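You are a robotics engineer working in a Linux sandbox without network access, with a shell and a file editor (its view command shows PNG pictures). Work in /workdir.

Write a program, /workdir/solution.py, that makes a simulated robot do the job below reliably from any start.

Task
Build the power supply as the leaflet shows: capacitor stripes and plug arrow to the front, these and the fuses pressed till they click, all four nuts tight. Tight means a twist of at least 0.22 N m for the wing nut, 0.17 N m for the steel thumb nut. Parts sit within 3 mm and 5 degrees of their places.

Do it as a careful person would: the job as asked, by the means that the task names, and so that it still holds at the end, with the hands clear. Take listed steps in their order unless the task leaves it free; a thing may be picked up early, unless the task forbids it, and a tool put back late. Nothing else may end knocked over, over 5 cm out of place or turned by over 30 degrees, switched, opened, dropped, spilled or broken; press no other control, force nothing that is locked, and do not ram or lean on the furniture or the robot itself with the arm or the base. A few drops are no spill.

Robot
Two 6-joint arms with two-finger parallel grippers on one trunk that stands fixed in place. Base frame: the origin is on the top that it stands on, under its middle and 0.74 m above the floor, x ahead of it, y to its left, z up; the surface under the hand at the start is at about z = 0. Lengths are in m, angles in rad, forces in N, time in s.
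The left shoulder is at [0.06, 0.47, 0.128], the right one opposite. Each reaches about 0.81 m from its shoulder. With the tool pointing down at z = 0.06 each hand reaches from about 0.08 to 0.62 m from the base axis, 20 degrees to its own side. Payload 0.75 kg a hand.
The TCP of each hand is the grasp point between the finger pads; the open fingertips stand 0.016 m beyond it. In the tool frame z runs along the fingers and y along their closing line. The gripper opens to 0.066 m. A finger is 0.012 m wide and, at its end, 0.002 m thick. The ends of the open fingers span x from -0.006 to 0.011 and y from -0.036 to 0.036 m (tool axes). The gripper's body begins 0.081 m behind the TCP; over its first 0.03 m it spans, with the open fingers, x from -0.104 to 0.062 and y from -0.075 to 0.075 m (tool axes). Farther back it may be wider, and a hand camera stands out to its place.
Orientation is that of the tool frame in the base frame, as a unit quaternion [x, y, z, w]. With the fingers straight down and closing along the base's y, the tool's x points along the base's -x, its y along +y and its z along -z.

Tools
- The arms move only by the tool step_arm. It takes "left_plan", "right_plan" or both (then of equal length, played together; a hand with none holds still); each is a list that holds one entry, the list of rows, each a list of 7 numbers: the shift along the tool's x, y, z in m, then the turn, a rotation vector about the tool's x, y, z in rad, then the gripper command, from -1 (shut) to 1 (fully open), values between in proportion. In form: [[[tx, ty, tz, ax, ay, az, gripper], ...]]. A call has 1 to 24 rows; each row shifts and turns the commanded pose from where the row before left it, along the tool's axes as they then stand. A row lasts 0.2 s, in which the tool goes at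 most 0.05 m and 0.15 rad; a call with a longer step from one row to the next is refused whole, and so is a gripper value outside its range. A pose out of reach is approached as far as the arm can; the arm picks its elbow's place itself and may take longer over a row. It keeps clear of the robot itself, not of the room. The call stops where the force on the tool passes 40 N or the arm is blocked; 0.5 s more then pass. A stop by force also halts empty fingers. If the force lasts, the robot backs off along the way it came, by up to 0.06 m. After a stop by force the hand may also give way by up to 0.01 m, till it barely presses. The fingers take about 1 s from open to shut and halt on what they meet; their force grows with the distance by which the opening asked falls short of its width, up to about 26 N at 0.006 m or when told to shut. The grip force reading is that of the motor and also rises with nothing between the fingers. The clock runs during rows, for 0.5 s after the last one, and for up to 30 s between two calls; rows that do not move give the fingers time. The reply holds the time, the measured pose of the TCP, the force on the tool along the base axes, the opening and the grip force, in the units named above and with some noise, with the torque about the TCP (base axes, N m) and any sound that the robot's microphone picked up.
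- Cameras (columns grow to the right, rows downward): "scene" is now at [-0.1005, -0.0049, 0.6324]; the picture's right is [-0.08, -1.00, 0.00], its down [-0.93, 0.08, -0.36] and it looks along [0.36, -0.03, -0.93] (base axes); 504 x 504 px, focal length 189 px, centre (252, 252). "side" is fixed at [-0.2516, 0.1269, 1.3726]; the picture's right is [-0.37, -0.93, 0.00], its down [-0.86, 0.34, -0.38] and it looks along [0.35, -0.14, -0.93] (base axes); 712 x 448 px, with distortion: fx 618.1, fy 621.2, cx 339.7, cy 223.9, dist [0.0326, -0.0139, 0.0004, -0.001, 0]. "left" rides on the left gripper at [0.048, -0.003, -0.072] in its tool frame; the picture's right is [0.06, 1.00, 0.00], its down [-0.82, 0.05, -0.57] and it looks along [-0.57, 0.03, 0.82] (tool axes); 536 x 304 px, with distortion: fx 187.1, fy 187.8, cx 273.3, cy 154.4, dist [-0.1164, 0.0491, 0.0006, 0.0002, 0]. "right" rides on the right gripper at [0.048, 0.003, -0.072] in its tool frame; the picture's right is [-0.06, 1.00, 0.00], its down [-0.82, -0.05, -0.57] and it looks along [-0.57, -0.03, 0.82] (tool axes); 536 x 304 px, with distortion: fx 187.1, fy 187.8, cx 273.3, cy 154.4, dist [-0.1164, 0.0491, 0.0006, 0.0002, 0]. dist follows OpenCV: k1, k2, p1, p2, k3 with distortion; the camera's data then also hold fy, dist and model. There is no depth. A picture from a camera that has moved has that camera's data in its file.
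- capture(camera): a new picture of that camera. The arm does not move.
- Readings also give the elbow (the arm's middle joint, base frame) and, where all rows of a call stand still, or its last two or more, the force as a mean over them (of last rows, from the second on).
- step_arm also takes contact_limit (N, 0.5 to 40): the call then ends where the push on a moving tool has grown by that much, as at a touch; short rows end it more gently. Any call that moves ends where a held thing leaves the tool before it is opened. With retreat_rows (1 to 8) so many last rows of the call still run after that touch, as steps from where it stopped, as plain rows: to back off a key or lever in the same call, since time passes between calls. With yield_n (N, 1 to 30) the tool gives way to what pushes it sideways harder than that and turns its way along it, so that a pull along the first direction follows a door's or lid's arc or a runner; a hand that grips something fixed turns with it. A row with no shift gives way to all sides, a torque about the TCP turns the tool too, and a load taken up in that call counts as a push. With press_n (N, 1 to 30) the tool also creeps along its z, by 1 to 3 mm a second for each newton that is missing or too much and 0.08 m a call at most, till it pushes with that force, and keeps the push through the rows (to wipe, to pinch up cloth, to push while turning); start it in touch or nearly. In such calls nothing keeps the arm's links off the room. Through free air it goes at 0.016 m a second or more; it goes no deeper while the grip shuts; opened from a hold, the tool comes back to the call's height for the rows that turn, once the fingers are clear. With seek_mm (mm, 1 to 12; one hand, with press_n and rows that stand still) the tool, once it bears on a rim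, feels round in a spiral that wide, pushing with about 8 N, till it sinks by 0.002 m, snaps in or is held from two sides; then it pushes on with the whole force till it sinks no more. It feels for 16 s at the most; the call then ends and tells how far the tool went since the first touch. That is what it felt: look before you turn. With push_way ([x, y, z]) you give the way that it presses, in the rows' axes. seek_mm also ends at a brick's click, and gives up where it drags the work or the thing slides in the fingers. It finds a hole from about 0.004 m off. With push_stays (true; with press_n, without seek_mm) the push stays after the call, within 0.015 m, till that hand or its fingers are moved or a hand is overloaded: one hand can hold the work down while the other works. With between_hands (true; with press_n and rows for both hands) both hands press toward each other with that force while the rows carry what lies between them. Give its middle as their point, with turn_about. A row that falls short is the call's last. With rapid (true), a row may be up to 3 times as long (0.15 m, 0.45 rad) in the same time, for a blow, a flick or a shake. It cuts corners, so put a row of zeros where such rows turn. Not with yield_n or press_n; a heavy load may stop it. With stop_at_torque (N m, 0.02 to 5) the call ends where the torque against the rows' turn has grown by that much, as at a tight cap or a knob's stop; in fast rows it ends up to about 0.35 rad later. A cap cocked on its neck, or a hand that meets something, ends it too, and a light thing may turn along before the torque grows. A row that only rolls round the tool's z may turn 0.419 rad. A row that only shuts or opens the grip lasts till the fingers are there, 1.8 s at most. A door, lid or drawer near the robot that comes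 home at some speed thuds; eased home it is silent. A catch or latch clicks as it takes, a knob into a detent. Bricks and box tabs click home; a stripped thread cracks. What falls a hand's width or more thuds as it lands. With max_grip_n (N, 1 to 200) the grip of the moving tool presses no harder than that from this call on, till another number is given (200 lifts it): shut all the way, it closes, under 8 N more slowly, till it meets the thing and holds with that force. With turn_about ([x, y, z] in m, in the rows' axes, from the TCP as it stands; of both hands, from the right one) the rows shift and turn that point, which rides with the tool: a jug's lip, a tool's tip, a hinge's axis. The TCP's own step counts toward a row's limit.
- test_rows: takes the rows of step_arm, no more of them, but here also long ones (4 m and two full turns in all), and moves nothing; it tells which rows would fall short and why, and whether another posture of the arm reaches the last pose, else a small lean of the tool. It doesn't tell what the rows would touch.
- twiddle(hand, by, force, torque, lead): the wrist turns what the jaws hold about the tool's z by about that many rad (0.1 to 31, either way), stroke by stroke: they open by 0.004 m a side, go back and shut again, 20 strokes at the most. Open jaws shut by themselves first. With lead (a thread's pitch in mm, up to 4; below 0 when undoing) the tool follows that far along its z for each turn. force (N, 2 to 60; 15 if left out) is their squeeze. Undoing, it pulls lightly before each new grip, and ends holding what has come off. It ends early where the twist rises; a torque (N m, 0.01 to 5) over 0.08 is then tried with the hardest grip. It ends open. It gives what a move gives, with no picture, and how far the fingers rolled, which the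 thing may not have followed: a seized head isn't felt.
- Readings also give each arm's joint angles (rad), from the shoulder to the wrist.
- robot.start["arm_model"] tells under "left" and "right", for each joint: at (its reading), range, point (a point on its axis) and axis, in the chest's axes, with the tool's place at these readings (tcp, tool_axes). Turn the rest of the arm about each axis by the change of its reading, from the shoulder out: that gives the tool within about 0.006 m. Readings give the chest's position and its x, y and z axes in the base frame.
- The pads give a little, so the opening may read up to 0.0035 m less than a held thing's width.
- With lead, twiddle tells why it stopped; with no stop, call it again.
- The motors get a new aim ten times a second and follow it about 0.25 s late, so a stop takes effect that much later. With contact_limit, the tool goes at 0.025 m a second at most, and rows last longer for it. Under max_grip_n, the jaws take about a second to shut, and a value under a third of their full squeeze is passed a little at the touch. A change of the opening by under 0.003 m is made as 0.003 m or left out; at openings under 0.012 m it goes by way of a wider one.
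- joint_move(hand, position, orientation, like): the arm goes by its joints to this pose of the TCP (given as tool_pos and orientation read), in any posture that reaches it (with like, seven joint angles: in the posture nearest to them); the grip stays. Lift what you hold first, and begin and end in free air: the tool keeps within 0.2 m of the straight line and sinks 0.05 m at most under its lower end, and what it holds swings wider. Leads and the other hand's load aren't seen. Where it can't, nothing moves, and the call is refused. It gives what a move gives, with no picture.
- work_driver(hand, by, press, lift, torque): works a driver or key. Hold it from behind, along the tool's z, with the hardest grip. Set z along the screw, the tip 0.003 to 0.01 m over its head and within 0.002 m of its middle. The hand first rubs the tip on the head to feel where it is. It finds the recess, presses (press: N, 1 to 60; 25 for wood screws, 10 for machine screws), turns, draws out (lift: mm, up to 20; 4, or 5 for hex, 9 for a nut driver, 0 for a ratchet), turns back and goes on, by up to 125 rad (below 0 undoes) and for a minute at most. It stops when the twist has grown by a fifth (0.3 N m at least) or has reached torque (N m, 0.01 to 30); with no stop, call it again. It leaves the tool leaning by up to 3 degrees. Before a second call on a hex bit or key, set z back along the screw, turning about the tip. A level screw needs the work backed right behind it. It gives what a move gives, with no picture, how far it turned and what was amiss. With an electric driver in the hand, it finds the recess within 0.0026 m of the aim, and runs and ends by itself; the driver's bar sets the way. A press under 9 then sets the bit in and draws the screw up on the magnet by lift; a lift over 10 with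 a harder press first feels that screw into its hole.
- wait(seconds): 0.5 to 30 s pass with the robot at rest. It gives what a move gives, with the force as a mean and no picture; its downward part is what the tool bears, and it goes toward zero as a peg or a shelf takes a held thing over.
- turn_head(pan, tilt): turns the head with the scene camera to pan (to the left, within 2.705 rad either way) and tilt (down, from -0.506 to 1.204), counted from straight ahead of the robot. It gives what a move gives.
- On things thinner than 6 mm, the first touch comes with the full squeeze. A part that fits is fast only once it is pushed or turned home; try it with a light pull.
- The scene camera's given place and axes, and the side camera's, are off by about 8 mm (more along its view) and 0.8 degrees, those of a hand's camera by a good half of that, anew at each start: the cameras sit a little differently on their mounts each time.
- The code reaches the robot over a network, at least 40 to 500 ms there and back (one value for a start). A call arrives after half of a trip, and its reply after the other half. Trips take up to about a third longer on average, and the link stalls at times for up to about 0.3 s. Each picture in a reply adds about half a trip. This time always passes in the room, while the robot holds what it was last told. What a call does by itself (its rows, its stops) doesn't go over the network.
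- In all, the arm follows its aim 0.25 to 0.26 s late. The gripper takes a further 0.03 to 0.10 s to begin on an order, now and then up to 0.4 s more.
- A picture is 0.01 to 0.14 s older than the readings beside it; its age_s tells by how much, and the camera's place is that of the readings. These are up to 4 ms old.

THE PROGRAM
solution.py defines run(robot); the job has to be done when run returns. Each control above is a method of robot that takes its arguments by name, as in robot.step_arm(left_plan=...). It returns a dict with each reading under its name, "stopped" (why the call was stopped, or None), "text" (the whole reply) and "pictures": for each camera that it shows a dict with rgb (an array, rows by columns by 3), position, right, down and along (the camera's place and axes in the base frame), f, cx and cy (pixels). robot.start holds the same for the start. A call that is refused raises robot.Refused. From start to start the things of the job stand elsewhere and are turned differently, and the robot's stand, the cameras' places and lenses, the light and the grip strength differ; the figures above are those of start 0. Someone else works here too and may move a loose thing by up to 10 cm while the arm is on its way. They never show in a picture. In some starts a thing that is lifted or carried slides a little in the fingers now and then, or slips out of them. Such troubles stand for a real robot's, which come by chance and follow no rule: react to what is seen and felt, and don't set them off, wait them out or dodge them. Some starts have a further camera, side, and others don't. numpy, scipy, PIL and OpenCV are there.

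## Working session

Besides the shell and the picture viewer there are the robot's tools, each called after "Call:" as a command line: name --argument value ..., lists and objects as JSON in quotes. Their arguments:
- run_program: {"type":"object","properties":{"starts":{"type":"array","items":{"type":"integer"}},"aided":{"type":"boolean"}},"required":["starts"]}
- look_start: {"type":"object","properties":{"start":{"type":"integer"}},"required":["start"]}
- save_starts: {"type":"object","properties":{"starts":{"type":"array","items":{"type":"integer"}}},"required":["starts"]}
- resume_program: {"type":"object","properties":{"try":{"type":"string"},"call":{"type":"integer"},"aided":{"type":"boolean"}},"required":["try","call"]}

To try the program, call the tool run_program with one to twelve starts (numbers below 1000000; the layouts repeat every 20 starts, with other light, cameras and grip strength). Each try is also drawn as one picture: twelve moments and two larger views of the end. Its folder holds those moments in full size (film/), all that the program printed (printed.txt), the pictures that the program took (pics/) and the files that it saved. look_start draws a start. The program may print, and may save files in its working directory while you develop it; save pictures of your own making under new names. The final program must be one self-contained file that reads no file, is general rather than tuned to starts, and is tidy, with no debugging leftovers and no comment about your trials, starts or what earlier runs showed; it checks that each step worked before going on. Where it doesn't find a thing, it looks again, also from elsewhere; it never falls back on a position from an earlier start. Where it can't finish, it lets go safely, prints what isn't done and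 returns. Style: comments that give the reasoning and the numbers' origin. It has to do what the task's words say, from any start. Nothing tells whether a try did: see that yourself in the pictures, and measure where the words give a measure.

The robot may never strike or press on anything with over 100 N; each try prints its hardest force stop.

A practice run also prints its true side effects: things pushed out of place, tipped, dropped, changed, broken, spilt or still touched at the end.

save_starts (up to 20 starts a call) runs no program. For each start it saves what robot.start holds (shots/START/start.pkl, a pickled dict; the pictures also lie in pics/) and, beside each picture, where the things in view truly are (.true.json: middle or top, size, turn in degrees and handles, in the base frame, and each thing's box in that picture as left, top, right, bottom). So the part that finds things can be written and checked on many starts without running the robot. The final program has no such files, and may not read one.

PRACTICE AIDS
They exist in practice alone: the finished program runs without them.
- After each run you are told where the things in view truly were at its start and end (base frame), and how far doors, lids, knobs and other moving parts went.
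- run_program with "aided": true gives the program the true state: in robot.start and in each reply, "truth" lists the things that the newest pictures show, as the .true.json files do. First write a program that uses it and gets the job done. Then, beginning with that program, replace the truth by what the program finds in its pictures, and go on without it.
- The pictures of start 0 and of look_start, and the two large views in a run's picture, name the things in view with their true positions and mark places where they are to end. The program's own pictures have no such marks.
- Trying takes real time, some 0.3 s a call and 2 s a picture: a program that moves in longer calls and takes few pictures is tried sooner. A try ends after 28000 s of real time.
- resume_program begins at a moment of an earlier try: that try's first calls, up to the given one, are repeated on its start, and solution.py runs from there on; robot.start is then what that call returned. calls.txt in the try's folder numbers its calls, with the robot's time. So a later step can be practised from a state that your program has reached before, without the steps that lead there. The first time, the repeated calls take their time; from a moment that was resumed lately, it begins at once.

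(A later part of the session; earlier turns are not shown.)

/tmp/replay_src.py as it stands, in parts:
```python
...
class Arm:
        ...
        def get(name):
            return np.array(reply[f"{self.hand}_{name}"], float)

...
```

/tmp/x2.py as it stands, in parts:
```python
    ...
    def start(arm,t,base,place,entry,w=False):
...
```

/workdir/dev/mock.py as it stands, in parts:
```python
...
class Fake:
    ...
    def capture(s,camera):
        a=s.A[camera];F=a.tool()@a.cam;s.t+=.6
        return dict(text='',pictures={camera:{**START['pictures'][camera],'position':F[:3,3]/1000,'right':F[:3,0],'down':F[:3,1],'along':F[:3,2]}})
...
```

Call:
run_program --starts '[123,124,125,126,127,128,129,130,131,132,133,139]'

```text
start 123: the program ran to its end; ended at 1098 s after 699 calls; force stops 0; side effects: none; picture: runs/040_start123/film.png
truly, at the start (base frame, m): red rubber pad middle [0.327, 0.235, 0.016], turned -90.0 degrees; ring transformer middle [0.203, 0.24, 0.019], turned -90.0 degrees; clamp disc middle [0.32, 0.323, 0.016], turned -90.0 degrees; red rubber pad middle [0.327, 0.153, 0.016], turned -90.0 degrees; ring transformer middle [0.203, 0.153, 0.019], turned -90.0 degrees; clamp disc middle [0.21, 0.323, 0.016], turned -90.0 degrees; white spacer middle [0.28, -0.175, 0.012], turned -90.0 degrees; white spacer middle [0.235, -0.175, 0.012], turned -90.0 degrees; white spacer middle [0.28, -0.223, 0.012], turned -90.0 degrees; white spacer middle [0.235, -0.223, 0.012], turned -90.0 degrees; regulator board middle [0.307, -0.33, 0.031], turned -90.0 degrees; wing nut middle [0.268, 0.277, 0.014], turned -78.0 degrees; wing nut middle [0.268, 0.195, 0.014], turned -103.0 degrees; steel thumb nut middle [0.185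, -0.173, 0.012], turned -90.0 degrees; steel thumb nut middle [0.185, -0.227, 0.012], turned -90.0 degrees; blue capacitor middle [0.337, -0.173, 0.025], turned -55.0 degrees
truly, at the end (base frame, m): red rubber pad middle [0.228, 0.057, 0.015], turned -90.0 degrees; ring transformer middle [0.301, 0.056, 0.031], turned -90.0 degrees; clamp disc middle [0.228, 0.057, 0.046], turned -91.0 degrees; red rubber pad middle [0.301, 0.056, 0.015], turned -90.0 degrees; ring transformer middle [0.228, 0.057, 0.031], turned -90.0 degrees; clamp disc middle [0.301, 0.056, 0.046], turned -90.0 degrees; white spacer middle [0.317, -0.107, 0.021], turned -90.0 degrees; white spacer middle [0.318, -0.001, 0.021], turned -75.0 degrees; white spacer middle [0.212, -0.002, 0.021], turned -102.0 degrees; white spacer middle [0.211, -0.108, 0.021], turned -90.0 degrees; regulator board middle [0.265, -0.054, 0.044], turned -90.0 degrees; wing nut middle [0.302, 0.056, 0.056], turned 67.0 degrees; wing nut middle [0.228, 0.056, 0.056], turned -112.0 degrees; steel thumb nut middle [0.318, -0.108, 0.037], turned 103.0 degrees; steel thumb nut middle [0.212, -0.001, 0.037], turned 116.0 degrees; blue capacitor middle [0.295, -0.076, 0.05], turned -90.0 degrees
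The power supply is built.

start 124: the program ran to its end; ended at 1001 s after 703 calls; force stops 0; side effects: none; picture: runs/040_start124/film.png
truly, at the start (base frame, m): red rubber pad middle [0.327, 0.235, 0.016], turned -90.0 degrees; ring transformer middle [0.203, 0.24, 0.019], turned -90.0 degrees; clamp disc middle [0.32, 0.323, 0.016], turned -90.0 degrees; red rubber pad middle [0.327, 0.153, 0.016], turned -90.0 degrees; ring transformer middle [0.203, 0.153, 0.019], turned -90.0 degrees; clamp disc middle [0.21, 0.323, 0.016], turned -90.0 degrees; white spacer middle [0.28, -0.175, 0.012], turned -90.0 degrees; white spacer middle [0.235, -0.175, 0.012], turned -90.0 degrees; white spacer middle [0.28, -0.223, 0.012], turned -90.0 degrees; white spacer middle [0.235, -0.223, 0.012], turned -90.0 degrees; regulator board middle [0.307, -0.33, 0.031], turned -90.0 degrees; wing nut middle [0.268, 0.277, 0.014], turned -78.0 degrees; wing nut middle [0.268, 0.195, 0.014], turned -103.0 degrees; steel thumb nut middle [0.185, -0.173, 0.012], turned -90.0 degrees; steel thumb nut middle [0.185, -0.227, 0.012], turned -90.0 degrees; blue capacitor middle [0.337, -0.173, 0.025], turned -55.0 degrees
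truly, at the end (base frame, m): red rubber pad middle [0.302, 0.055, 0.015], turned -91.0 degrees; ring transformer middle [0.302, 0.056, 0.031], turned -90.0 degrees; clamp disc middle [0.229, 0.056, 0.046], turned -90.0 degrees; red rubber pad middle [0.228, 0.055, 0.015], turned -90.0 degrees; ring transformer middle [0.228, 0.056, 0.031], turned -89.0 degrees; clamp disc middle [0.302, 0.055, 0.046], turned -90.0 degrees; white spacer middle [0.212, -0.002, 0.021], turned -105.0 degrees; white spacer middle [0.318, -0.107, 0.021], turned -91.0 degrees; white spacer middle [0.212, -0.108, 0.021], turned -121.0 degrees; white spacer middle [0.318, -0.001, 0.021], turned -74.0 degrees; regulator board middle [0.266, -0.054, 0.044], turned -90.0 degrees; wing nut middle [0.302, 0.056, 0.056], turned 68.0 degrees; wing nut middle [0.228, 0.056, 0.056], turned -128.0 degrees; steel thumb nut middle [0.318, -0.108, 0.037], turned 101.0 degrees; steel thumb nut middle [0.212, -0.002, 0.037], turned 115.0 degrees; blue capacitor middle [0.296, -0.076, 0.05], turned -90.0 degrees
The power supply is built.

start 125: the program ran to its end; ended at 1000 s after 689 calls; force stops 0; side effects: none; picture: runs/040_start125/film.png
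truly, at the start (base frame, m): red rubber pad middle [0.327, 0.235, 0.016], turned -90.0 degrees; ring transformer middle [0.203, 0.24, 0.019], turned -90.0 degrees; clamp disc middle [0.32, 0.323, 0.016], turned -90.0 degrees; red rubber pad middle [0.327, 0.153, 0.016], turned -90.0 degrees; ring transformer middle [0.203, 0.153, 0.019], turned -90.0 degrees; clamp disc middle [0.21, 0.323, 0.016], turned -90.0 degrees; white spacer middle [0.28, -0.175, 0.012], turned -90.0 degrees; white spacer middle [0.235, -0.175, 0.012], turned -90.0 degrees; white spacer middle [0.28, -0.223, 0.012], turned -90.0 degrees; white spacer middle [0.235, -0.223, 0.012], turned -90.0 degrees; regulator board middle [0.307, -0.33, 0.031], turned -90.0 degrees; wing nut middle [0.268, 0.277, 0.014], turned -78.0 degrees; wing nut middle [0.268, 0.195, 0.014], turned -103.0 degrees; steel thumb nut middle [0.185, -0.173, 0.012], turned -90.0 degrees; steel thumb nut middle [0.185, -0.227, 0.012], turned -90.0 degrees; blue capacitor middle [0.337, -0.173, 0.025], turned -55.0 degrees
truly, at the end (base frame, m): red rubber pad middle [0.228, 0.056, 0.015], turned -89.0 degrees; ring transformer middle [0.228, 0.056, 0.031], turned -89.0 degrees; clamp disc middle [0.229, 0.056, 0.046], turned -89.0 degrees; red rubber pad middle [0.302, 0.056, 0.015], turned -89.0 degrees; ring transformer middle [0.302, 0.056, 0.031], turned -87.0 degrees; clamp disc middle [0.302, 0.056, 0.046], turned -86.0 degrees; white spacer middle [0.318, -0.002, 0.021], turned -116.0 degrees; white spacer middle [0.318, -0.107, 0.021], turned -85.0 degrees; white spacer middle [0.212, -0.108, 0.021], turned -87.0 degrees; white spacer middle [0.212, -0.002, 0.021], turned -104.0 degrees; regulator board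 middle [0.266, -0.055, 0.044], turned -90.0 degrees; wing nut middle [0.302, 0.056, 0.056], turned 81.0 degrees; wing nut middle [0.228, 0.056, 0.056], turned -114.0 degrees; steel thumb nut middle [0.318, -0.108, 0.037], turned 103.0 degrees; steel thumb nut middle [0.212, -0.002, 0.037], turned 117.0 degrees; blue capacitor middle [0.296, -0.077, 0.05], turned -90.0 degrees
The power supply is built.

start 126: the program ran to its end; ended at 1117 s after 701 calls; force stops 0; side effects: none; picture: runs/040_start126/film.png
truly, at the start (base frame, m): red rubber pad middle [0.327, 0.235, 0.016], turned -90.0 degrees; ring transformer middle [0.203, 0.24, 0.019], turned -90.0 degrees; clamp disc middle [0.32, 0.323, 0.016], turned -90.0 degrees; red rubber pad middle [0.327, 0.153, 0.016], turned -90.0 degrees; ring transformer middle [0.203, 0.153, 0.019], turned -90.0 degrees; clamp disc middle [0.21, 0.323, 0.016], turned -90.0 degrees; white spacer middle [0.28, -0.175, 0.012], turned -90.0 degrees; white spacer middle [0.235, -0.175, 0.012], turned -90.0 degrees; white spacer middle [0.28, -0.223, 0.012], turned -90.0 degrees; white spacer middle [0.235, -0.223, 0.012], turned -90.0 degrees; regulator board middle [0.307, -0.33, 0.031], turned -90.0 degrees; wing nut middle [0.268, 0.277, 0.014], turned -78.0 degrees; wing nut middle [0.268, 0.195, 0.014], turned -103.0 degrees; steel thumb nut middle [0.185, -0.173, 0.012], turned -90.0 degrees; steel thumb nut middle [0.185, -0.227, 0.012], turned -90.0 degrees; blue capacitor middle [0.337, -0.173, 0.025], turned -55.0 degrees
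truly, at the end (base frame, m): red rubber pad middle [0.229, 0.056, 0.015], turned -89.0 degrees; ring transformer middle [0.302, 0.057, 0.031], turned -86.0 degrees; clamp disc middle [0.229, 0.057, 0.046], turned -89.0 degrees; red rubber pad middle [0.302, 0.056, 0.015], turned -89.0 degrees; ring transformer middle [0.229, 0.056, 0.031], turned -90.0 degrees; clamp disc middle [0.301, 0.056, 0.046], turned -90.0 degrees; white spacer middle [0.318, -0.002, 0.021], turned -90.0 degrees; white spacer middle [0.212, -0.001, 0.021], turned -104.0 degrees; white spacer middle [0.318, -0.108, 0.021], turned -59.0 degrees; white spacer middle [0.212, -0.108, 0.021], turned -61.0 degrees; regulator board middle [0.265, -0.055, 0.044], turned -90.0 degrees; wing nut middle [0.302, 0.056, 0.056], turned 81.0 degrees; wing nut middle [0.228, 0.056, 0.056], turned -113.0 degrees; steel thumb nut middle [0.318, -0.108, 0.037], turned 73.0 degrees; steel thumb nut middle [0.212, -0.002, 0.037], turned 117.0 degrees; blue capacitor middle [0.295, -0.077, 0.05], turned -82.0 degrees
The power supply is built.

start 127: the program ran to its end; ended at 1115 s after 723 calls; force stops 0; side effects: none; picture: runs/040_start127/film.png
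truly, at the start (base frame, m): red rubber pad middle [0.327, 0.235, 0.016], turned -90.0 degrees; ring transformer middle [0.203, 0.24, 0.019], turned -90.0 degrees; clamp disc middle [0.32, 0.323, 0.016], turned -90.0 degrees; red rubber pad middle [0.327, 0.153, 0.016], turned -90.0 degrees; ring transformer middle [0.203, 0.153, 0.019], turned -90.0 degrees; clamp disc middle [0.21, 0.323, 0.016], turned -90.0 degrees; white spacer middle [0.28, -0.175, 0.012], turned -90.0 degrees; white spacer middle [0.235, -0.175, 0.012], turned -90.0 degrees; white spacer middle [0.28, -0.223, 0.012], turned -90.0 degrees; white spacer middle [0.235, -0.223, 0.012], turned -90.0 degrees; regulator board middle [0.307, -0.33, 0.031], turned -90.0 degrees; wing nut middle [0.268, 0.277, 0.014], turned -78.0 degrees; wing nut middle [0.268, 0.195, 0.014], turned -103.0 degrees; steel thumb nut middle [0.185, -0.173, 0.012], turned -90.0 degrees; steel thumb nut middle [0.185, -0.227, 0.012], turned -90.0 degrees; blue capacitor middle [0.337, -0.173, 0.025], turned -55.0 degrees
truly, at the end (base frame, m): red rubber pad middle [0.228, 0.058, 0.015], turned -91.0 degrees; ring transformer middle [0.301, 0.057, 0.031], turned -91.0 degrees; clamp disc middle [0.229, 0.057, 0.046], turned -91.0 degrees; red rubber pad middle [0.303, 0.056, 0.015], turned -91.0 degrees; ring transformer middle [0.228, 0.058, 0.031], turned -91.0 degrees; clamp disc middle [0.302, 0.057, 0.046], turned -105.0 degrees; white spacer middle [0.213, -0.001, 0.021], turned -106.0 degrees; white spacer middle [0.318, -0.002, 0.021], turned -105.0 degrees; white spacer middle [0.318, -0.107, 0.021], turned -85.0 degrees; white spacer middle [0.212, -0.107, 0.021], turned -90.0 degrees; regulator board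 middle [0.266, -0.054, 0.044], turned -90.0 degrees; wing nut middle [0.302, 0.057, 0.056], turned 84.0 degrees; wing nut middle [0.228, 0.057, 0.056], turned -124.0 degrees; steel thumb nut middle [0.319, -0.107, 0.037], turned 117.0 degrees; steel thumb nut middle [0.212, -0.001, 0.037], turned 131.0 degrees; blue capacitor middle [0.296, -0.076, 0.05], turned -90.0 degrees
The power supply is built.

start 128: the program ran to its end; ended at 1038 s after 708 calls; force stops 0; side effects: none; picture: runs/040_start128/film.png
truly, at the start (base frame, m): red rubber pad middle [0.327, 0.235, 0.016], turned -90.0 degrees; ring transformer middle [0.203, 0.24, 0.019], turned -90.0 degrees; clamp disc middle [0.32, 0.323, 0.016], turned -90.0 degrees; red rubber pad middle [0.327, 0.153, 0.016], turned -90.0 degrees; ring transformer middle [0.203, 0.153, 0.019], turned -90.0 degrees; clamp disc middle [0.21, 0.323, 0.016], turned -90.0 degrees; white spacer middle [0.28, -0.175, 0.012], turned -90.0 degrees; white spacer middle [0.235, -0.175, 0.012], turned -90.0 degrees; white spacer middle [0.28, -0.223, 0.012], turned -90.0 degrees; white spacer middle [0.235, -0.223, 0.012], turned -90.0 degrees; regulator board middle [0.307, -0.33, 0.031], turned -90.0 degrees; wing nut middle [0.268, 0.277, 0.014], turned -78.0 degrees; wing nut middle [0.268, 0.195, 0.014], turned -103.0 degrees; steel thumb nut middle [0.185, -0.173, 0.012], turned -90.0 degrees; steel thumb nut middle [0.185, -0.227, 0.012], turned -90.0 degrees; blue capacitor middle [0.337, -0.173, 0.025], turned -55.0 degrees
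truly, at the end (base frame, m): red rubber pad middle [0.302, 0.056, 0.015], turned -91.0 degrees; ring transformer middle [0.228, 0.056, 0.031], turned -91.0 degrees; clamp disc middle [0.228, 0.057, 0.046], turned -91.0 degrees; red rubber pad middle [0.227, 0.056, 0.015], turned -91.0 degrees; ring transformer middle [0.302, 0.055, 0.031], turned -91.0 degrees; clamp disc middle [0.301, 0.055, 0.046], turned -91.0 degrees; white spacer middle [0.212, -0.002, 0.021], turned -92.0 degrees; white spacer middle [0.211, -0.108, 0.021], turned -91.0 degrees; white spacer middle [0.318, -0.108, 0.021], turned -91.0 degrees; white spacer middle [0.318, -0.002, 0.021], turned -76.0 degrees; regulator board middle [0.265, -0.055, 0.044], turned -90.0 degrees; wing nut middle [0.302, 0.056, 0.056], turned 25.0 degrees; wing nut middle [0.228, 0.056, 0.056], turned -108.0 degrees; steel thumb nut middle [0.318, -0.108, 0.037], turned 102.0 degrees; steel thumb nut middle [0.212, -0.002, 0.037], turned 115.0 degrees; blue capacitor middle [0.295, -0.077, 0.05], turned -90.0 degrees
The power supply is built.

start 129: the program ran to its end; ended at 1215 s after 723 calls; force stops 0; side effects: none; picture: runs/040_start129/film.png
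truly, at the start (base frame, m): red rubber pad middle [0.327, 0.235, 0.016], turned -90.0 degrees; ring transformer middle [0.203, 0.24, 0.019], turned -90.0 degrees; clamp disc middle [0.32, 0.323, 0.016], turned -90.0 degrees; red rubber pad middle [0.327, 0.153, 0.016], turned -90.0 degrees; ring transformer middle [0.203, 0.153, 0.019], turned -90.0 degrees; clamp disc middle [0.21, 0.323, 0.016], turned -90.0 degrees; white spacer middle [0.28, -0.175, 0.012], turned -90.0 degrees; white spacer middle [0.235, -0.175, 0.012], turned -90.0 degrees; white spacer middle [0.28, -0.223, 0.012], turned -90.0 degrees; white spacer middle [0.235, -0.223, 0.012], turned -90.0 degrees; regulator board middle [0.307, -0.33, 0.031], turned -90.0 degrees; wing nut middle [0.268, 0.277, 0.014], turned -78.0 degrees; wing nut middle [0.268, 0.195, 0.014], turned -103.0 degrees; steel thumb nut middle [0.185, -0.173, 0.012], turned -90.0 degrees; steel thumb nut middle [0.185, -0.227, 0.012], turned -90.0 degrees; blue capacitor middle [0.337, -0.173, 0.025], turned -55.0 degrees
truly, at the end (base frame, m): red rubber pad middle [0.229, 0.056, 0.015], turned -90.0 degrees; ring transformer middle [0.302, 0.056, 0.031], turned -90.0 degrees; clamp disc middle [0.229, 0.056, 0.046], turned -90.0 degrees; red rubber pad middle [0.303, 0.056, 0.015], turned -90.0 degrees; ring transformer middle [0.229, 0.056, 0.031], turned -90.0 degrees; clamp disc middle [0.302, 0.055, 0.046], turned -90.0 degrees; white spacer middle [0.318, -0.002, 0.021], turned -72.0 degrees; white spacer middle [0.319, -0.107, 0.021], turned -90.0 degrees; white spacer middle [0.212, -0.108, 0.021], turned -88.0 degrees; white spacer middle [0.213, -0.002, 0.021], turned -105.0 degrees; regulator board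 middle [0.266, -0.055, 0.044], turned -90.0 degrees; wing nut middle [0.302, 0.056, 0.056], turned 65.0 degrees; wing nut middle [0.228, 0.056, 0.056], turned -116.0 degrees; steel thumb nut middle [0.318, -0.108, 0.037], turned 96.0 degrees; steel thumb nut middle [0.212, -0.002, 0.037], turned 114.0 degrees; blue capacitor middle [0.296, -0.077, 0.05], turned -93.0 degrees
The power supply is built.

start 130: the program ran to its end; ended at 1134 s after 724 calls; force stops 0; side effects: none; picture: runs/040_start130/film.png
truly, at the start (base frame, m): red rubber pad middle [0.327, 0.235, 0.016], turned -90.0 degrees; ring transformer middle [0.203, 0.24, 0.019], turned -90.0 degrees; clamp disc middle [0.32, 0.323, 0.016], turned -90.0 degrees; red rubber pad middle [0.327, 0.153, 0.016], turned -90.0 degrees; ring transformer middle [0.203, 0.153, 0.019], turned -90.0 degrees; clamp disc middle [0.21, 0.323, 0.016], turned -90.0 degrees; white spacer middle [0.28, -0.175, 0.012], turned -90.0 degrees; white spacer middle [0.235, -0.175, 0.012], turned -90.0 degrees; white spacer middle [0.28, -0.223, 0.012], turned -90.0 degrees; white spacer middle [0.235, -0.223, 0.012], turned -90.0 degrees; regulator board middle [0.307, -0.33, 0.031], turned -90.0 degrees; wing nut middle [0.268, 0.277, 0.014], turned -78.0 degrees; wing nut middle [0.268, 0.195, 0.014], turned -103.0 degrees; steel thumb nut middle [0.185, -0.173, 0.012], turned -90.0 degrees; steel thumb nut middle [0.185, -0.227, 0.012], turned -90.0 degrees; blue capacitor middle [0.337, -0.173, 0.025], turned -55.0 degrees
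truly, at the end (base frame, m): red rubber pad middle [0.229, 0.057, 0.015], turned -89.0 degrees; ring transformer middle [0.229, 0.057, 0.031], turned -89.0 degrees; clamp disc middle [0.23, 0.057, 0.046], turned -89.0 degrees; red rubber pad middle [0.303, 0.056, 0.015], turned -89.0 degrees; ring transformer middle [0.303, 0.056, 0.031], turned -90.0 degrees; clamp disc middle [0.302, 0.056, 0.046], turned -90.0 degrees; white spacer middle [0.319, -0.002, 0.021], turned -73.0 degrees; white spacer middle [0.214, -0.107, 0.021], turned -92.0 degrees; white spacer middle [0.319, -0.107, 0.021], turned -90.0 degrees; white spacer middle [0.213, -0.002, 0.021], turned -90.0 degrees; regulator board middle [0.266, -0.054, 0.044], turned -90.0 degrees; wing nut middle [0.303, 0.057, 0.056], turned 38.0 degrees; wing nut middle [0.229, 0.056, 0.056], turned -115.0 degrees; steel thumb nut middle [0.213, -0.002, 0.037], turned 112.0 degrees; steel thumb nut middle [0.32, -0.107, 0.037], turned 99.0 degrees; blue capacitor middle [0.296, -0.076, 0.05], turned -90.0 degrees
The power supply is built.

start 131: the program ran to its end; ended at 1154 s after 804 calls; force stops 1, the hardest at 40 N; side effects: none; picture: runs/040_start131/film.png
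truly, at the start (base frame, m): red rubber pad middle [0.327, 0.235, 0.016], turned -90.0 degrees; ring transformer middle [0.203, 0.24, 0.019], turned -90.0 degrees; clamp disc middle [0.32, 0.323, 0.016], turned -90.0 degrees; red rubber pad middle [0.327, 0.153, 0.016], turned -90.0 degrees; ring transformer middle [0.203, 0.153, 0.019], turned -90.0 degrees; clamp disc middle [0.21, 0.323, 0.016], turned -90.0 degrees; white spacer middle [0.28, -0.175, 0.012], turned -90.0 degrees; white spacer middle [0.235, -0.175, 0.012], turned -90.0 degrees; white spacer middle [0.28, -0.223, 0.012], turned -90.0 degrees; white spacer middle [0.235, -0.223, 0.012], turned -90.0 degrees; regulator board middle [0.307, -0.33, 0.031], turned -90.0 degrees; wing nut middle [0.268, 0.277, 0.014], turned -78.0 degrees; wing nut middle [0.268, 0.195, 0.014], turned -103.0 degrees; steel thumb nut middle [0.185, -0.173, 0.012], turned -90.0 degrees; steel thumb nut middle [0.185, -0.227, 0.012], turned -90.0 degrees; blue capacitor middle [0.337, -0.173, 0.025], turned -55.0 degrees
truly, at the end (base frame, m): red rubber pad middle [0.229, 0.057, 0.015], turned -90.0 degrees; ring transformer middle [0.303, 0.056, 0.031], turned -90.0 degrees; clamp disc middle [0.229, 0.057, 0.046], turned -90.0 degrees; red rubber pad middle [0.302, 0.056, 0.015], turned -89.0 degrees; ring transformer middle [0.229, 0.057, 0.031], turned -90.0 degrees; clamp disc middle [0.302, 0.056, 0.046], turned -119.0 degrees; white spacer middle [0.213, -0.107, 0.021], turned -90.0 degrees; white spacer middle [0.318, -0.108, 0.021], turned -90.0 degrees; white spacer middle [0.318, -0.001, 0.021], turned -74.0 degrees; white spacer middle [0.212, -0.002, 0.021], turned -105.0 degrees; regulator board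 middle [0.266, -0.056, 0.044], turned -90.0 degrees; wing nut middle [0.303, 0.056, 0.056], turned 68.0 degrees; wing nut middle [0.229, 0.056, 0.056], turned -112.0 degrees; steel thumb nut middle [0.318, -0.108, 0.037], turned 117.0 degrees; steel thumb nut middle [0.213, -0.002, 0.037], turned 127.0 degrees; blue capacitor middle [0.296, -0.034, 0.05], turned -86.0 degrees
Trying again: the fuse did not click
The power supply is built.

start 132: the program ran to its end; ended at 1177 s after 709 calls; force stops 0; side effects: none; picture: runs/040_start132/film.png
truly, at the start (base frame, m): red rubber pad middle [0.327, 0.235, 0.016], turned -90.0 degrees; ring transformer middle [0.203, 0.24, 0.019], turned -90.0 degrees; clamp disc middle [0.32, 0.323, 0.016], turned -90.0 degrees; red rubber pad middle [0.327, 0.153, 0.016], turned -90.0 degrees; ring transformer middle [0.203, 0.153, 0.019], turned -90.0 degrees; clamp disc middle [0.21, 0.323, 0.016], turned -90.0 degrees; white spacer middle [0.28, -0.175, 0.012], turned -90.0 degrees; white spacer middle [0.235, -0.175, 0.012], turned -90.0 degrees; white spacer middle [0.28, -0.223, 0.012], turned -90.0 degrees; white spacer middle [0.235, -0.223, 0.012], turned -90.0 degrees; regulator board middle [0.307, -0.33, 0.031], turned -90.0 degrees; wing nut middle [0.268, 0.277, 0.014], turned -78.0 degrees; wing nut middle [0.268, 0.195, 0.014], turned -103.0 degrees; steel thumb nut middle [0.185, -0.173, 0.012], turned -90.0 degrees; steel thumb nut middle [0.185, -0.227, 0.012], turned -90.0 degrees; blue capacitor middle [0.337, -0.173, 0.025], turned -55.0 degrees
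truly, at the end (base frame, m): red rubber pad middle [0.229, 0.058, 0.015], turned -89.0 degrees; ring transformer middle [0.229, 0.057, 0.031], turned -90.0 degrees; clamp disc middle [0.229, 0.057, 0.046], turned -91.0 degrees; red rubber pad middle [0.302, 0.057, 0.015], turned -81.0 degrees; ring transformer middle [0.303, 0.057, 0.031], turned -89.0 degrees; clamp disc middle [0.303, 0.057, 0.046], turned -90.0 degrees; white spacer middle [0.213, -0.001, 0.021], turned -105.0 degrees; white spacer middle [0.214, -0.107, 0.021], turned -90.0 degrees; white spacer middle [0.319, -0.106, 0.021], turned -90.0 degrees; white spacer middle [0.319, -0.001, 0.021], turned -104.0 degrees; regulator board middle [0.267, -0.054, 0.044], turned -90.0 degrees; wing nut middle [0.303, 0.057, 0.056], turned 82.0 degrees; wing nut middle [0.229, 0.057, 0.056], turned -112.0 degrees; steel thumb nut middle [0.319, -0.107, 0.037], turned 98.0 degrees; steel thumb nut middle [0.213, -0.001, 0.037], turned 116.0 degrees; blue capacitor middle [0.297, -0.076, 0.05], turned -91.0 degrees
The power supply is built.

start 133: the program ran to its end; ended at 1141 s after 703 calls; force stops 0; side effects: none; picture: runs/040_start133/film.png
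truly, at the start (base frame, m): red rubber pad middle [0.327, 0.235, 0.016], turned -90.0 degrees; ring transformer middle [0.203, 0.24, 0.019], turned -90.0 degrees; clamp disc middle [0.32, 0.323, 0.016], turned -90.0 degrees; red rubber pad middle [0.327, 0.153, 0.016], turned -90.0 degrees; ring transformer middle [0.203, 0.153, 0.019], turned -90.0 degrees; clamp disc middle [0.21, 0.323, 0.016], turned -90.0 degrees; white spacer middle [0.28, -0.175, 0.012], turned -90.0 degrees; white spacer middle [0.235, -0.175, 0.012], turned -90.0 degrees; white spacer middle [0.28, -0.223, 0.012], turned -90.0 degrees; white spacer middle [0.235, -0.223, 0.012], turned -90.0 degrees; regulator board middle [0.307, -0.33, 0.031], turned -90.0 degrees; wing nut middle [0.268, 0.277, 0.014], turned -78.0 degrees; wing nut middle [0.268, 0.195, 0.014], turned -103.0 degrees; steel thumb nut middle [0.185, -0.173, 0.012], turned -90.0 degrees; steel thumb nut middle [0.185, -0.227, 0.012], turned -90.0 degrees; blue capacitor middle [0.337, -0.173, 0.025], turned -55.0 degrees
truly, at the end (base frame, m): red rubber pad middle [0.227, 0.055, 0.015], turned -91.0 degrees; ring transformer middle [0.227, 0.055, 0.031], turned -94.0 degrees; clamp disc middle [0.301, 0.056, 0.046], turned -90.0 degrees; red rubber pad middle [0.302, 0.055, 0.015], turned -91.0 degrees; ring transformer middle [0.302, 0.055, 0.031], turned -90.0 degrees; clamp disc middle [0.228, 0.056, 0.046], turned -90.0 degrees; white spacer middle [0.318, -0.002, 0.021], turned -76.0 degrees; white spacer middle [0.212, -0.109, 0.021], turned -91.0 degrees; white spacer middle [0.212, -0.002, 0.021], turned -118.0 degrees; white spacer middle [0.317, -0.109, 0.021], turned -118.0 degrees; regulator board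 middle [0.265, -0.056, 0.044], turned -90.0 degrees; wing nut middle [0.302, 0.055, 0.056], turned 82.0 degrees; wing nut middle [0.228, 0.055, 0.056], turned -112.0 degrees; steel thumb nut middle [0.318, -0.109, 0.037], turned 96.0 degrees; steel thumb nut middle [0.212, -0.003, 0.037], turned 112.0 degrees; blue capacitor middle [0.295, -0.078, 0.05], turned -90.0 degrees
The power supply is built.

start 139: the program ran to its end; ended at 1046 s after 718 calls; force stops 0; side effects: none; picture: runs/040_start139/film.png
truly, at the start (base frame, m): red rubber pad middle [0.327, 0.235, 0.016], turned -90.0 degrees; ring transformer middle [0.203, 0.24, 0.019], turned -90.0 degrees; clamp disc middle [0.32, 0.323, 0.016], turned -90.0 degrees; red rubber pad middle [0.327, 0.153, 0.016], turned -90.0 degrees; ring transformer middle [0.203, 0.153, 0.019], turned -90.0 degrees; clamp disc middle [0.21, 0.323, 0.016], turned -90.0 degrees; white spacer middle [0.28, -0.175, 0.012], turned -90.0 degrees; white spacer middle [0.235, -0.175, 0.012], turned -90.0 degrees; white spacer middle [0.28, -0.223, 0.012], turned -90.0 degrees; white spacer middle [0.235, -0.223, 0.012], turned -90.0 degrees; regulator board middle [0.307, -0.33, 0.031], turned -90.0 degrees; wing nut middle [0.268, 0.277, 0.014], turned -78.0 degrees; wing nut middle [0.268, 0.195, 0.014], turned -103.0 degrees; steel thumb nut middle [0.185, -0.173, 0.012], turned -90.0 degrees; steel thumb nut middle [0.185, -0.227, 0.012], turned -90.0 degrees; blue capacitor middle [0.337, -0.173, 0.025], turned -55.0 degrees
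truly, at the end (base frame, m): red rubber pad middle [0.229, 0.056, 0.015], turned -90.0 degrees; ring transformer middle [0.229, 0.056, 0.031], turned -87.0 degrees; clamp disc middle [0.229, 0.057, 0.046], turned -89.0 degrees; red rubber pad middle [0.303, 0.055, 0.015], turned -90.0 degrees; ring transformer middle [0.302, 0.056, 0.031], turned -90.0 degrees; clamp disc middle [0.301, 0.057, 0.046], turned -89.0 degrees; white spacer middle [0.212, -0.108, 0.021], turned -90.0 degrees; white spacer middle [0.212, -0.002, 0.021], turned -104.0 degrees; white spacer middle [0.318, -0.002, 0.021], turned -75.0 degrees; white spacer middle [0.318, -0.107, 0.021], turned -90.0 degrees; regulator board middle [0.265, -0.055, 0.044], turned -90.0 degrees; wing nut middle [0.302, 0.056, 0.056], turned 42.0 degrees; wing nut middle [0.228, 0.056, 0.056], turned -114.0 degrees; steel thumb nut middle [0.318, -0.108, 0.037], turned 96.0 degrees; steel thumb nut middle [0.212, -0.002, 0.037], turned 118.0 degrees; blue capacitor middle [0.295, -0.077, 0.05], turned -90.0 degrees
Trying again: the hand was stopped in row 8 (right hand): the held thing left the tool; the commanded pose is now the measured one
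The power supply is built.
```

```bash
cd /workdir; cat dev/seq.py; cat dev/calls.py; ls runs/040_start126/pics | tail -90 | grep png | tr '\n' ' '; tail -100 runs/040_start126/calls.txt | cut -c1-220
```

```text
"""seq.py RUN a b [step]: crops of the a-th to b-th picture of a try without log"""
import cv2,glob,numpy as np,os,sys
def P(run):return sorted([f for f in glob.glob(f'/workdir/runs/{run}/pics/*.png') if '/000_' not in f],key=lambda f:int(os.path.basename(f).split('_')[0]))
def calls(run):return [int(l.split()[0]) for l in open(f'/workdir/runs/{run}/calls.txt') if 'capture' in l]
if __name__=='__main__':
    run=sys.argv[1];a,b=int(sys.argv[2]),int(sys.argv[3]);p=P(run);c=calls(run);p=p[len(p)-len(c):];W=int(os.environ.get('W',70));S=int(os.environ.get('S',160));cols=1600//S;ims=[]
    for n,f in zip(c,p):
        if a<=n<=b:
            o=cv2.resize(cv2.imread(f)[::-1,::-1][max(175-W,0):175+W,263-W:263+W],(S,S),interpolation=cv2.INTER_AREA);cv2.putText(o,str(n),(3,15),0,.5,(0,255,255),1);ims.append(o)
    while len(ims)%cols:ims.append(ims[0]*0)
    cv2.imwrite('/tmp/o.png',np.vstack([np.hstack(ims[i:i+cols]) for i in range(0,len(ims),cols)]))
import sys,pickle
s,L=pickle.load(open(f'/workdir/runs/{sys.argv[1]}/log.pkl','rb'))
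for i in range(int(sys.argv[2]),min(len(L),int(sys.argv[3]))+1):
    n,k,o=L[i-1]
    if n=='capture':continue
    h='left' if 'left_plan' in k or k.get('hand')=='left' else 'right'
    print(i,n[:4],len(k.get(h+'_plan',[[]])[0]),o['time_s'],*[o[h+'_'+x] for x in('tool_pos','contact_force','torque','grip_width','gripper_force')],o['stopped'] or '')
565_right.png 567_right.png 576_right.png 594_right.png 603_right.png 606_right.png 629_right.png 632_right.png 634_right.png 636_right.png 638_right.png 642_right.png 644_right.png 651_right.png 656_right.png 658_right.png 660_right.png 662_right.png 666_right.png 668_right.png 675_right.png 679_right.png 681_right.png 683_right.png 685_right.png 688_right.png 691_right.png 694_right.png 699_right.png 702_right.png 704_right.png 706_right.png 708_right.png 711_right.png 713_right.png 717_right.png 723_right.png 725_right.png 736_right.png 738_right.png 740_right.png 742_right.png 745_right.png 747_right.png 755_right.png 602 979.7 s step_arm
603 979.9 s capture
604 982.1 s step_arm
605 982.3 s capture
606 983.9 s step_arm
607 984.1 s capture
608 986.6 s step_arm
609 986.8 s capture
610 988.4 s step_arm
611 993.9 s step_arm
612 995.2 s step_arm
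613 995.5 s capture
614 997.5 s step_arm
615 997.7 s capture
616 999.2 s step_arm
617 1000.5 s step_arm
618 1002.0 s step_arm
619 1003.3 s step_arm
620 1004.2 s step_arm
621 1006.3 s step_arm
622 1006.5 s capture
623 1008.1 s step_arm
624 1013.7 s step_arm
625 1015.4 s step_arm
626 1015.6 s capture
627 1018.1 s step_arm
628 1018.3 s capture
629 1019.8 s step_arm
630 1020.0 s capture
631 1022.4 s step_arm
632 1022.6 s capture
633 1024.3 s step_arm
634 1027.4 s step_arm
635 1027.6 s capture
636 1029.7 s step_arm
637 1029.9 s capture
638 1031.4 s step_arm
639 1032.9 s step_arm
640 1033.1 s capture
641 1034.6 s step_arm
642 1035.9 s step_arm
643 1036.8 s step_arm
644 1039.5 s step_arm
645 1039.7 s capture
646 1041.2 s step_arm
647 1044.3 s step_arm
648 1044.5 s capture
649 1046.9 s step_arm
650 1047.2 s capture
651 1048.8 s step_arm
652 1049.0 s capture
653 1051.5 s step_arm
654 1051.7 s capture
655 1053.3 s step_arm
656 1056.0 s step_arm
657 1056.2 s capture
658 1058.3 s step_arm
659 1058.5 s capture
660 1060.0 s step_arm
661 1061.3 s step_arm
662 1062.6 s step_arm
663 1062.8 s capture
664 1064.3 s step_arm
665 1065.6 s step_arm
666 1066.9 s step_arm
667 1068.2 s step_arm
668 1069.2 s step_arm
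669 1069.4 s capture
670 1072.2 s step_arm
671 1072.5 s capture
672 1074.9 s step_arm
673 1076.2 s step_arm
674 1077.6 s step_arm
675 1079.1 s step_arm
676 1080.6 s step_arm
677 1081.5 s step_arm
678 1083.0 s step_arm
679 1084.4 s step_arm
680 1088.1 s step_arm
681 1088.3 s capture
682 1090.8 s step_arm
683 1091.0 s capture
684 1092.6 s step_arm
685 1092.8 s capture
686 1095.2 s step_arm
687 1095.5 s capture
688 1096.8 s step_arm
689 1099.9 s step_arm
690 1100.1 s capture
691 1102.5 s step_arm
692 1102.7 s capture
693 1104.2 s step_arm
694 1105.5 s step_arm
695 1106.8 s step_arm
696 1108.1 s step_arm
697 1109.6 s step_arm
698 1110.5 s step_arm
699 1112.8 s step_arm
700 1113.0 s capture
701 1116.8 s step_arm
```

```bash
cd /workdir && mkdir -p /workdir/keep/pics040 && for s in 126 129 131; do cp -r runs/040_start$s/pics keep/pics040/$s; done; W=90 S=320 python3 dev/seq.py 040_start126 624 700; cat runs/040_start126/pics/706_right.json
```

```text
{"position": [0.3016, -0.2029, 0.1154], "right": [-0.5942, 0.8039, -0.0256], "down": [0.6579, 0.504, 0.5597], "along": [0.4628, 0.3157, -0.8283], "f": 187.1, "cx": 273.3, "cy": 154.4, "fy": 187.8, "dist": [-0.1164, 0.0491, 0.0006, 0.0002, 0], "model": "radial", "age_s": 0.037}
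```

View /tmp/o.png

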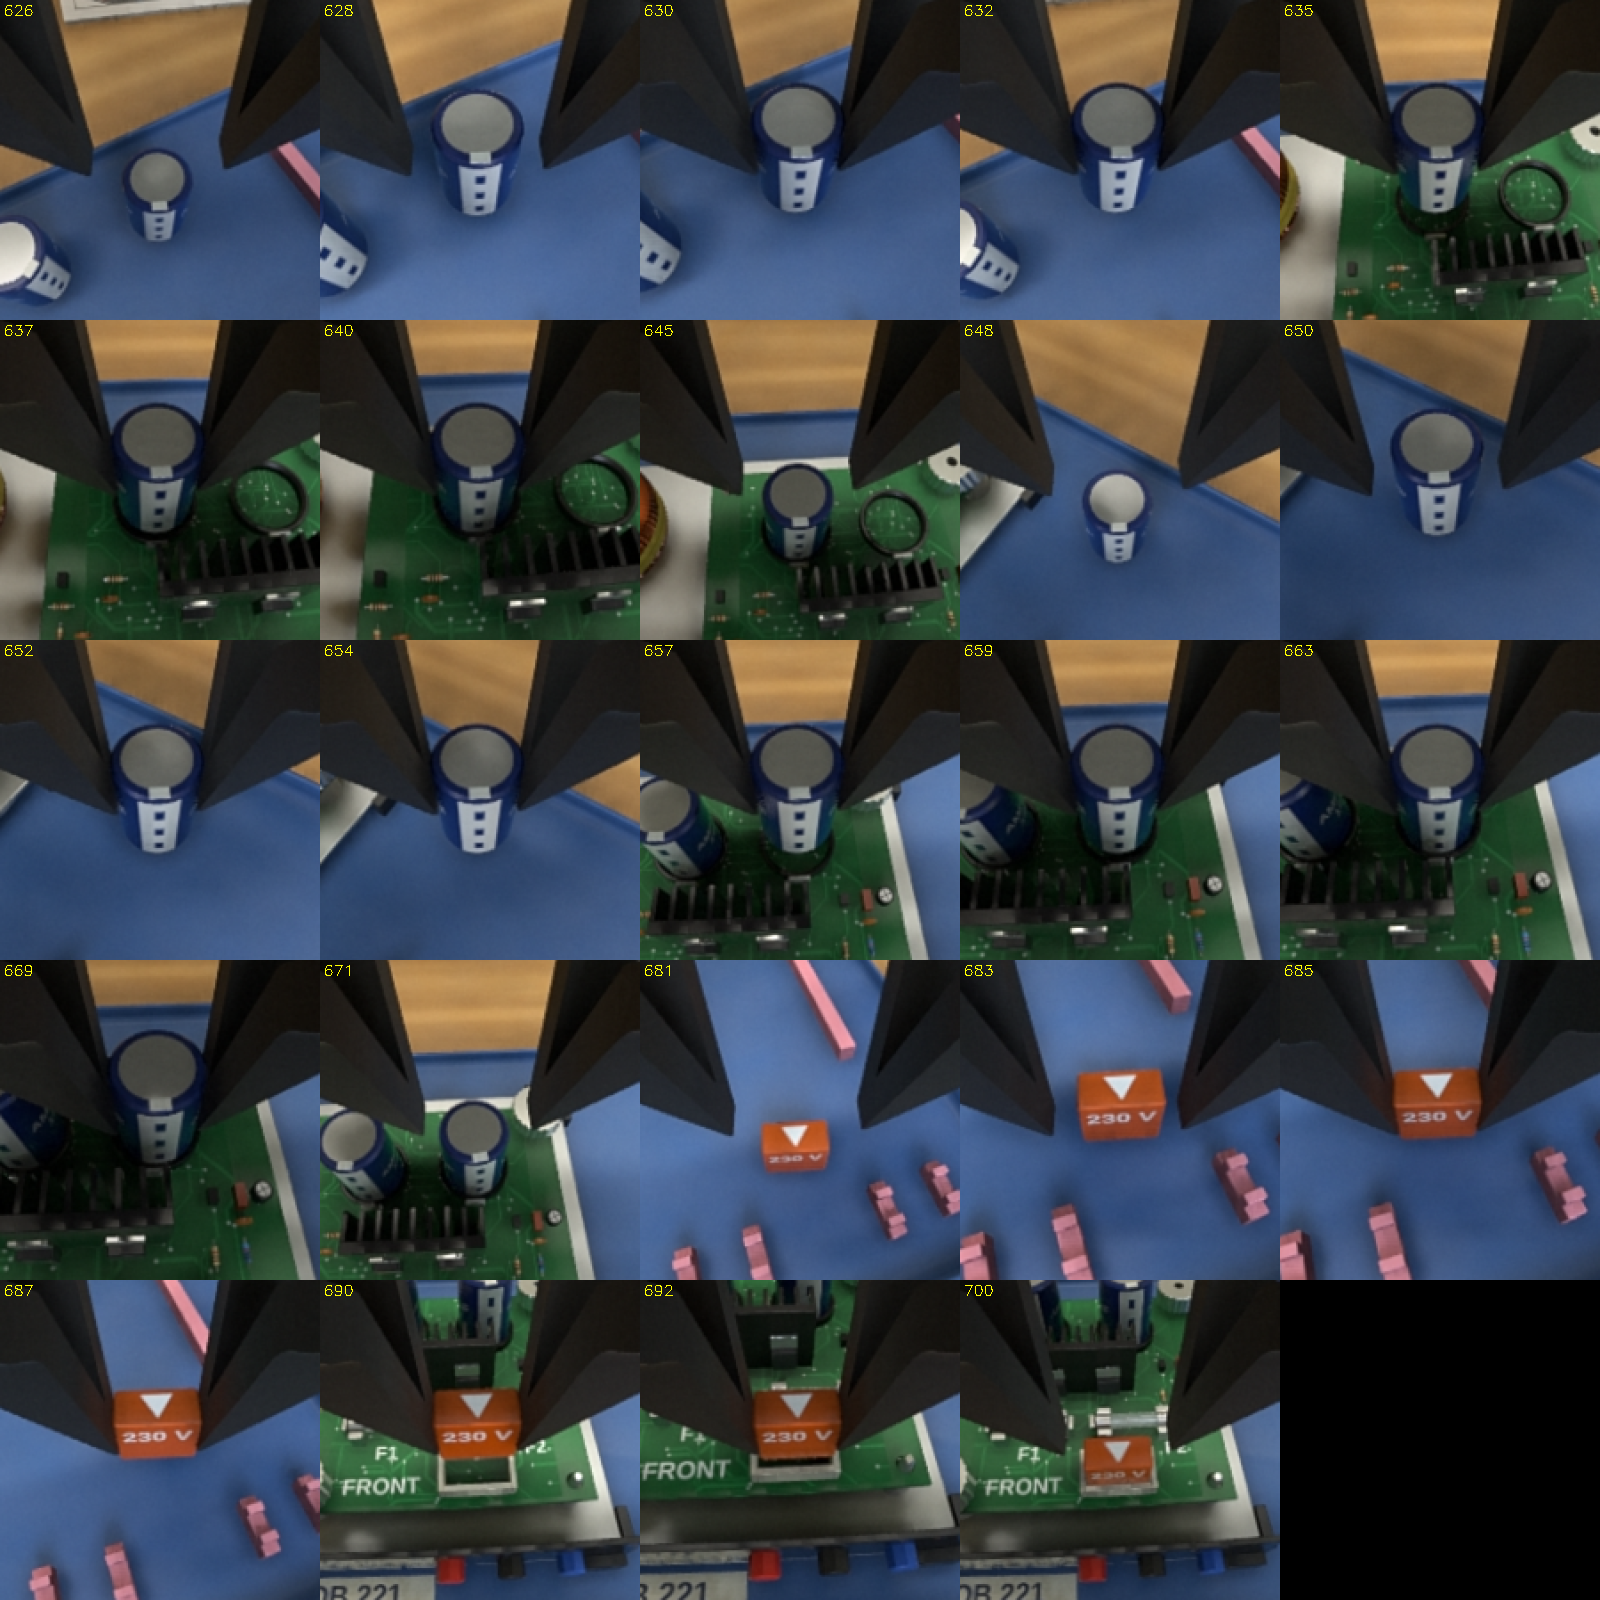

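```bash
cd /workdir && cat dev/exp_probe.py; cat dev/tail.py; cat dev/state.py; cat > solution.py <<'E'
def run(robot):
    r = robot.capture(camera="right")
    for t in r.get("truth", []):
        if any(k in str(t) for k in ("capac", "fuse", "plug")): print(t)
    print({k: v for k, v in robot.start.items() if k.startswith("right")})
E
```

```text
def experiment(robot):
    arm = Arm(robot, 'right')
    def yaw(tag):
        o = robot.capture(camera='right')
        t = [(t['centre'], t['yaw']) for t in o.get('truth', []) if 'thumb' in t['name']]
        print(tag, arm.told[:3, 3].round(1), round(arm.joints[5], 3), arm.opening, t)
    arm.grip = -1.0
    yaw('start')
    arm.set_opening(33)
    arm.play([[0, 0, -0.0035, 0, 0, 0, arm.grip]] * 3)
    arm.roll(-np.pi / 5)
    yaw('raised')
    arm.set_opening(0); arm.play([[0, 0, 0.002, 0, 0, 0, -1]])
    yaw('shut')
    for i in range(9):
        arm.roll(0.06, rest=1); r = [arm.torque[2]]
        for _ in range(3):
            arm.play([[0, 0, 0, 0, 0, 0, -1]]); r.append(arm.torque[2])
        yaw('twist %.3f' % np.mean(r))
        if np.mean(r) > 0.38: break

# ======== development only ========
import pickle, traceback, time
np.set_printoptions(precision=2, suppress=True, linewidth=170)
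LOG = []
HOOKS = {}
SAID = []
def TRACE(what, *a):
    if what in HOOKS: HOOKS[what](*a)
    elif what == 'say': SAID.append(' '.join(map(str, [f'[{len(LOG)} {NOW[0]:.0f}s]', *[round(float(x), 2) if isinstance(x, (float, np.floating)) else x for x in a]])))
NOW = [0]
class Logged:
    def __init__(s, robot): s.r = robot; s.start = robot.start; s.Refused = robot.Refused
    def __getstate__(s): return {}
    def __getattr__(s, name):
        if name.startswith('__') or name == 'r': raise AttributeError(name)
        def call(**k):
            o = getattr(s.r, name)(**k)
            e = dict(o); e['pictures'] = {c: {a: b for a, b in p.items() if a != 'rgb'} for c, p in o.get('pictures', {}).items()}
            LOG.append((name, k, e)); NOW[0] = o.get('time_s', NOW[0])
            odd = [l for l in o['text'].split('\n') if not l.startswith(('time_s', 'left_', 'right_', 'left joints allow', 'right joints allow', 'chest', 'head', 'stops so far'))]
            if odd and name != 'capture': TRACE('say', '   >>', ' | '.join(odd)[:400])
            return o
        return call
_run = run
def run(robot):
    r = Logged(robot)
    try: globals().get('experiment', _run)(r)
    except Exception: SAID.append(traceback.format_exc()); print(SAID[-1][-300:])
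    finally:
        if type(robot).__name__ != 'Fake':
            pickle.dump((robot.start, LOG), open('log.pkl', 'wb')); open('said.txt', 'w').write('\n'.join(SAID) + '\n')
    print('end', len(LOG), NOW[0], round(time.process_time()))
def snapshot(b):
    import copy
    arms = [{k: v for k, v in a.__dict__.items() if k not in ('robot', 'reply', 'view')} for a in b.arms]
    things = [{**t.__dict__, 'kind': t.kind.name, 'upright_kind': None, 'holder': t.holder and t.holder.hand} for t in b.world.things]
    return copy.deepcopy(dict(arms=arms, things=things, cov=b.world.cov, tray=b.tray, parking=[b.parking[a] for a in b.arms]))
def restore(b, d):
    kinds = {k.name: k for k in LOOSE_KINDS + [CHASSIS]}; hands = {a.hand: a for a in b.arms}
    for a, e in zip(b.arms, d['arms']): a.__dict__.update(e); a.read(b.robot.start)
    b.world.things = []
    for e in d['things']:
        t = Thing(None, None); t.__dict__.update({**e, 'kind': kinds[e['kind']], 'upright_kind': kinds[e['kind']], 'holder': hands.get(e['holder'])}); b.world.things.append(t)
    b.chassis = b.world.things[0]; b.world.cov = d['cov']; b.tray = d['tray']; b.parking = dict(zip(b.arms, d['parking']))
```

Call:
resume_program --try "040_start126" --call 671 --aided true

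```text
start 126: the program ran to its end; ended at 1073 s after 1 calls; force stops 0; side effects: none; picture: runs/041_start126/film.png
truly, at the start (base frame, m): red rubber pad middle [0.327, 0.235, 0.016], turned -90.0 degrees; ring transformer middle [0.203, 0.24, 0.019], turned -90.0 degrees; clamp disc middle [0.32, 0.323, 0.016], turned -90.0 degrees; red rubber pad middle [0.327, 0.153, 0.016], turned -90.0 degrees; ring transformer middle [0.203, 0.153, 0.019], turned -90.0 degrees; clamp disc middle [0.21, 0.323, 0.016], turned -90.0 degrees; white spacer middle [0.28, -0.175, 0.012], turned -90.0 degrees; white spacer middle [0.235, -0.175, 0.012], turned -90.0 degrees; white spacer middle [0.28, -0.223, 0.012], turned -90.0 degrees; white spacer middle [0.235, -0.223, 0.012], turned -90.0 degrees; regulator board middle [0.307, -0.33, 0.031], turned -90.0 degrees; wing nut middle [0.268, 0.277, 0.014], turned -78.0 degrees; wing nut middle [0.268, 0.195, 0.014], turned -103.0 degrees; steel thumb nut middle [0.185, -0.173, 0.012], turned -90.0 degrees; steel thumb nut middle [0.185, -0.227, 0.012], turned -90.0 degrees; blue capacitor middle [0.337, -0.173, 0.025], turned -55.0 degrees
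truly, at the end (base frame, m): red rubber pad middle [0.229, 0.057, 0.015], turned -89.0 degrees; ring transformer middle [0.302, 0.057, 0.031], turned -86.0 degrees; clamp disc middle [0.229, 0.057, 0.046], turned -89.0 degrees; red rubber pad middle [0.302, 0.056, 0.015], turned -89.0 degrees; ring transformer middle [0.229, 0.056, 0.031], turned -90.0 degrees; clamp disc middle [0.301, 0.057, 0.046], turned -90.0 degrees; white spacer middle [0.318, -0.002, 0.021], turned -90.0 degrees; white spacer middle [0.212, -0.001, 0.021], turned -104.0 degrees; white spacer middle [0.318, -0.108, 0.021], turned -59.0 degrees; white spacer middle [0.212, -0.108, 0.021], turned -61.0 degrees; regulator board middle [0.265, -0.055, 0.044], turned -90.0 degrees; wing nut middle [0.302, 0.056, 0.056], turned 81.0 degrees; wing nut middle [0.228, 0.056, 0.056], turned -113.0 degrees; steel thumb nut middle [0.318, -0.108, 0.037], turned 73.0 degrees; steel thumb nut middle [0.212, -0.002, 0.037], turned 117.0 degrees; blue capacitor middle [0.295, -0.077, 0.051], turned -82.0 degrees
{'name': 'blue capacitor', 'centre': [0.295, -0.077, 0.051], 'size': [0.025, 0.025, 0.04], 'yaw': -82.0, 'tilt': 0, 'foot_top_z': [0.031, 0.071]}
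{'right_tool_pos': [0.2976, -0.0818, 0.1039], 'right_orientation': [-0.039, 0.999, -0.022, 0.002], 'right_contact_force': [0.8, 1.0, -1.9], 'right_torque': [0.08, -0.06, -0.01], 'right_grip_width': 0.0316, 'right_gripper_force': 0.1, 'right_joint angles': [1.033, 0.403, 0.0, 1.429, -0.028, 1.346, 0.962], 'right_elbow': [0.1479, -0.3221, 0.381]}
```

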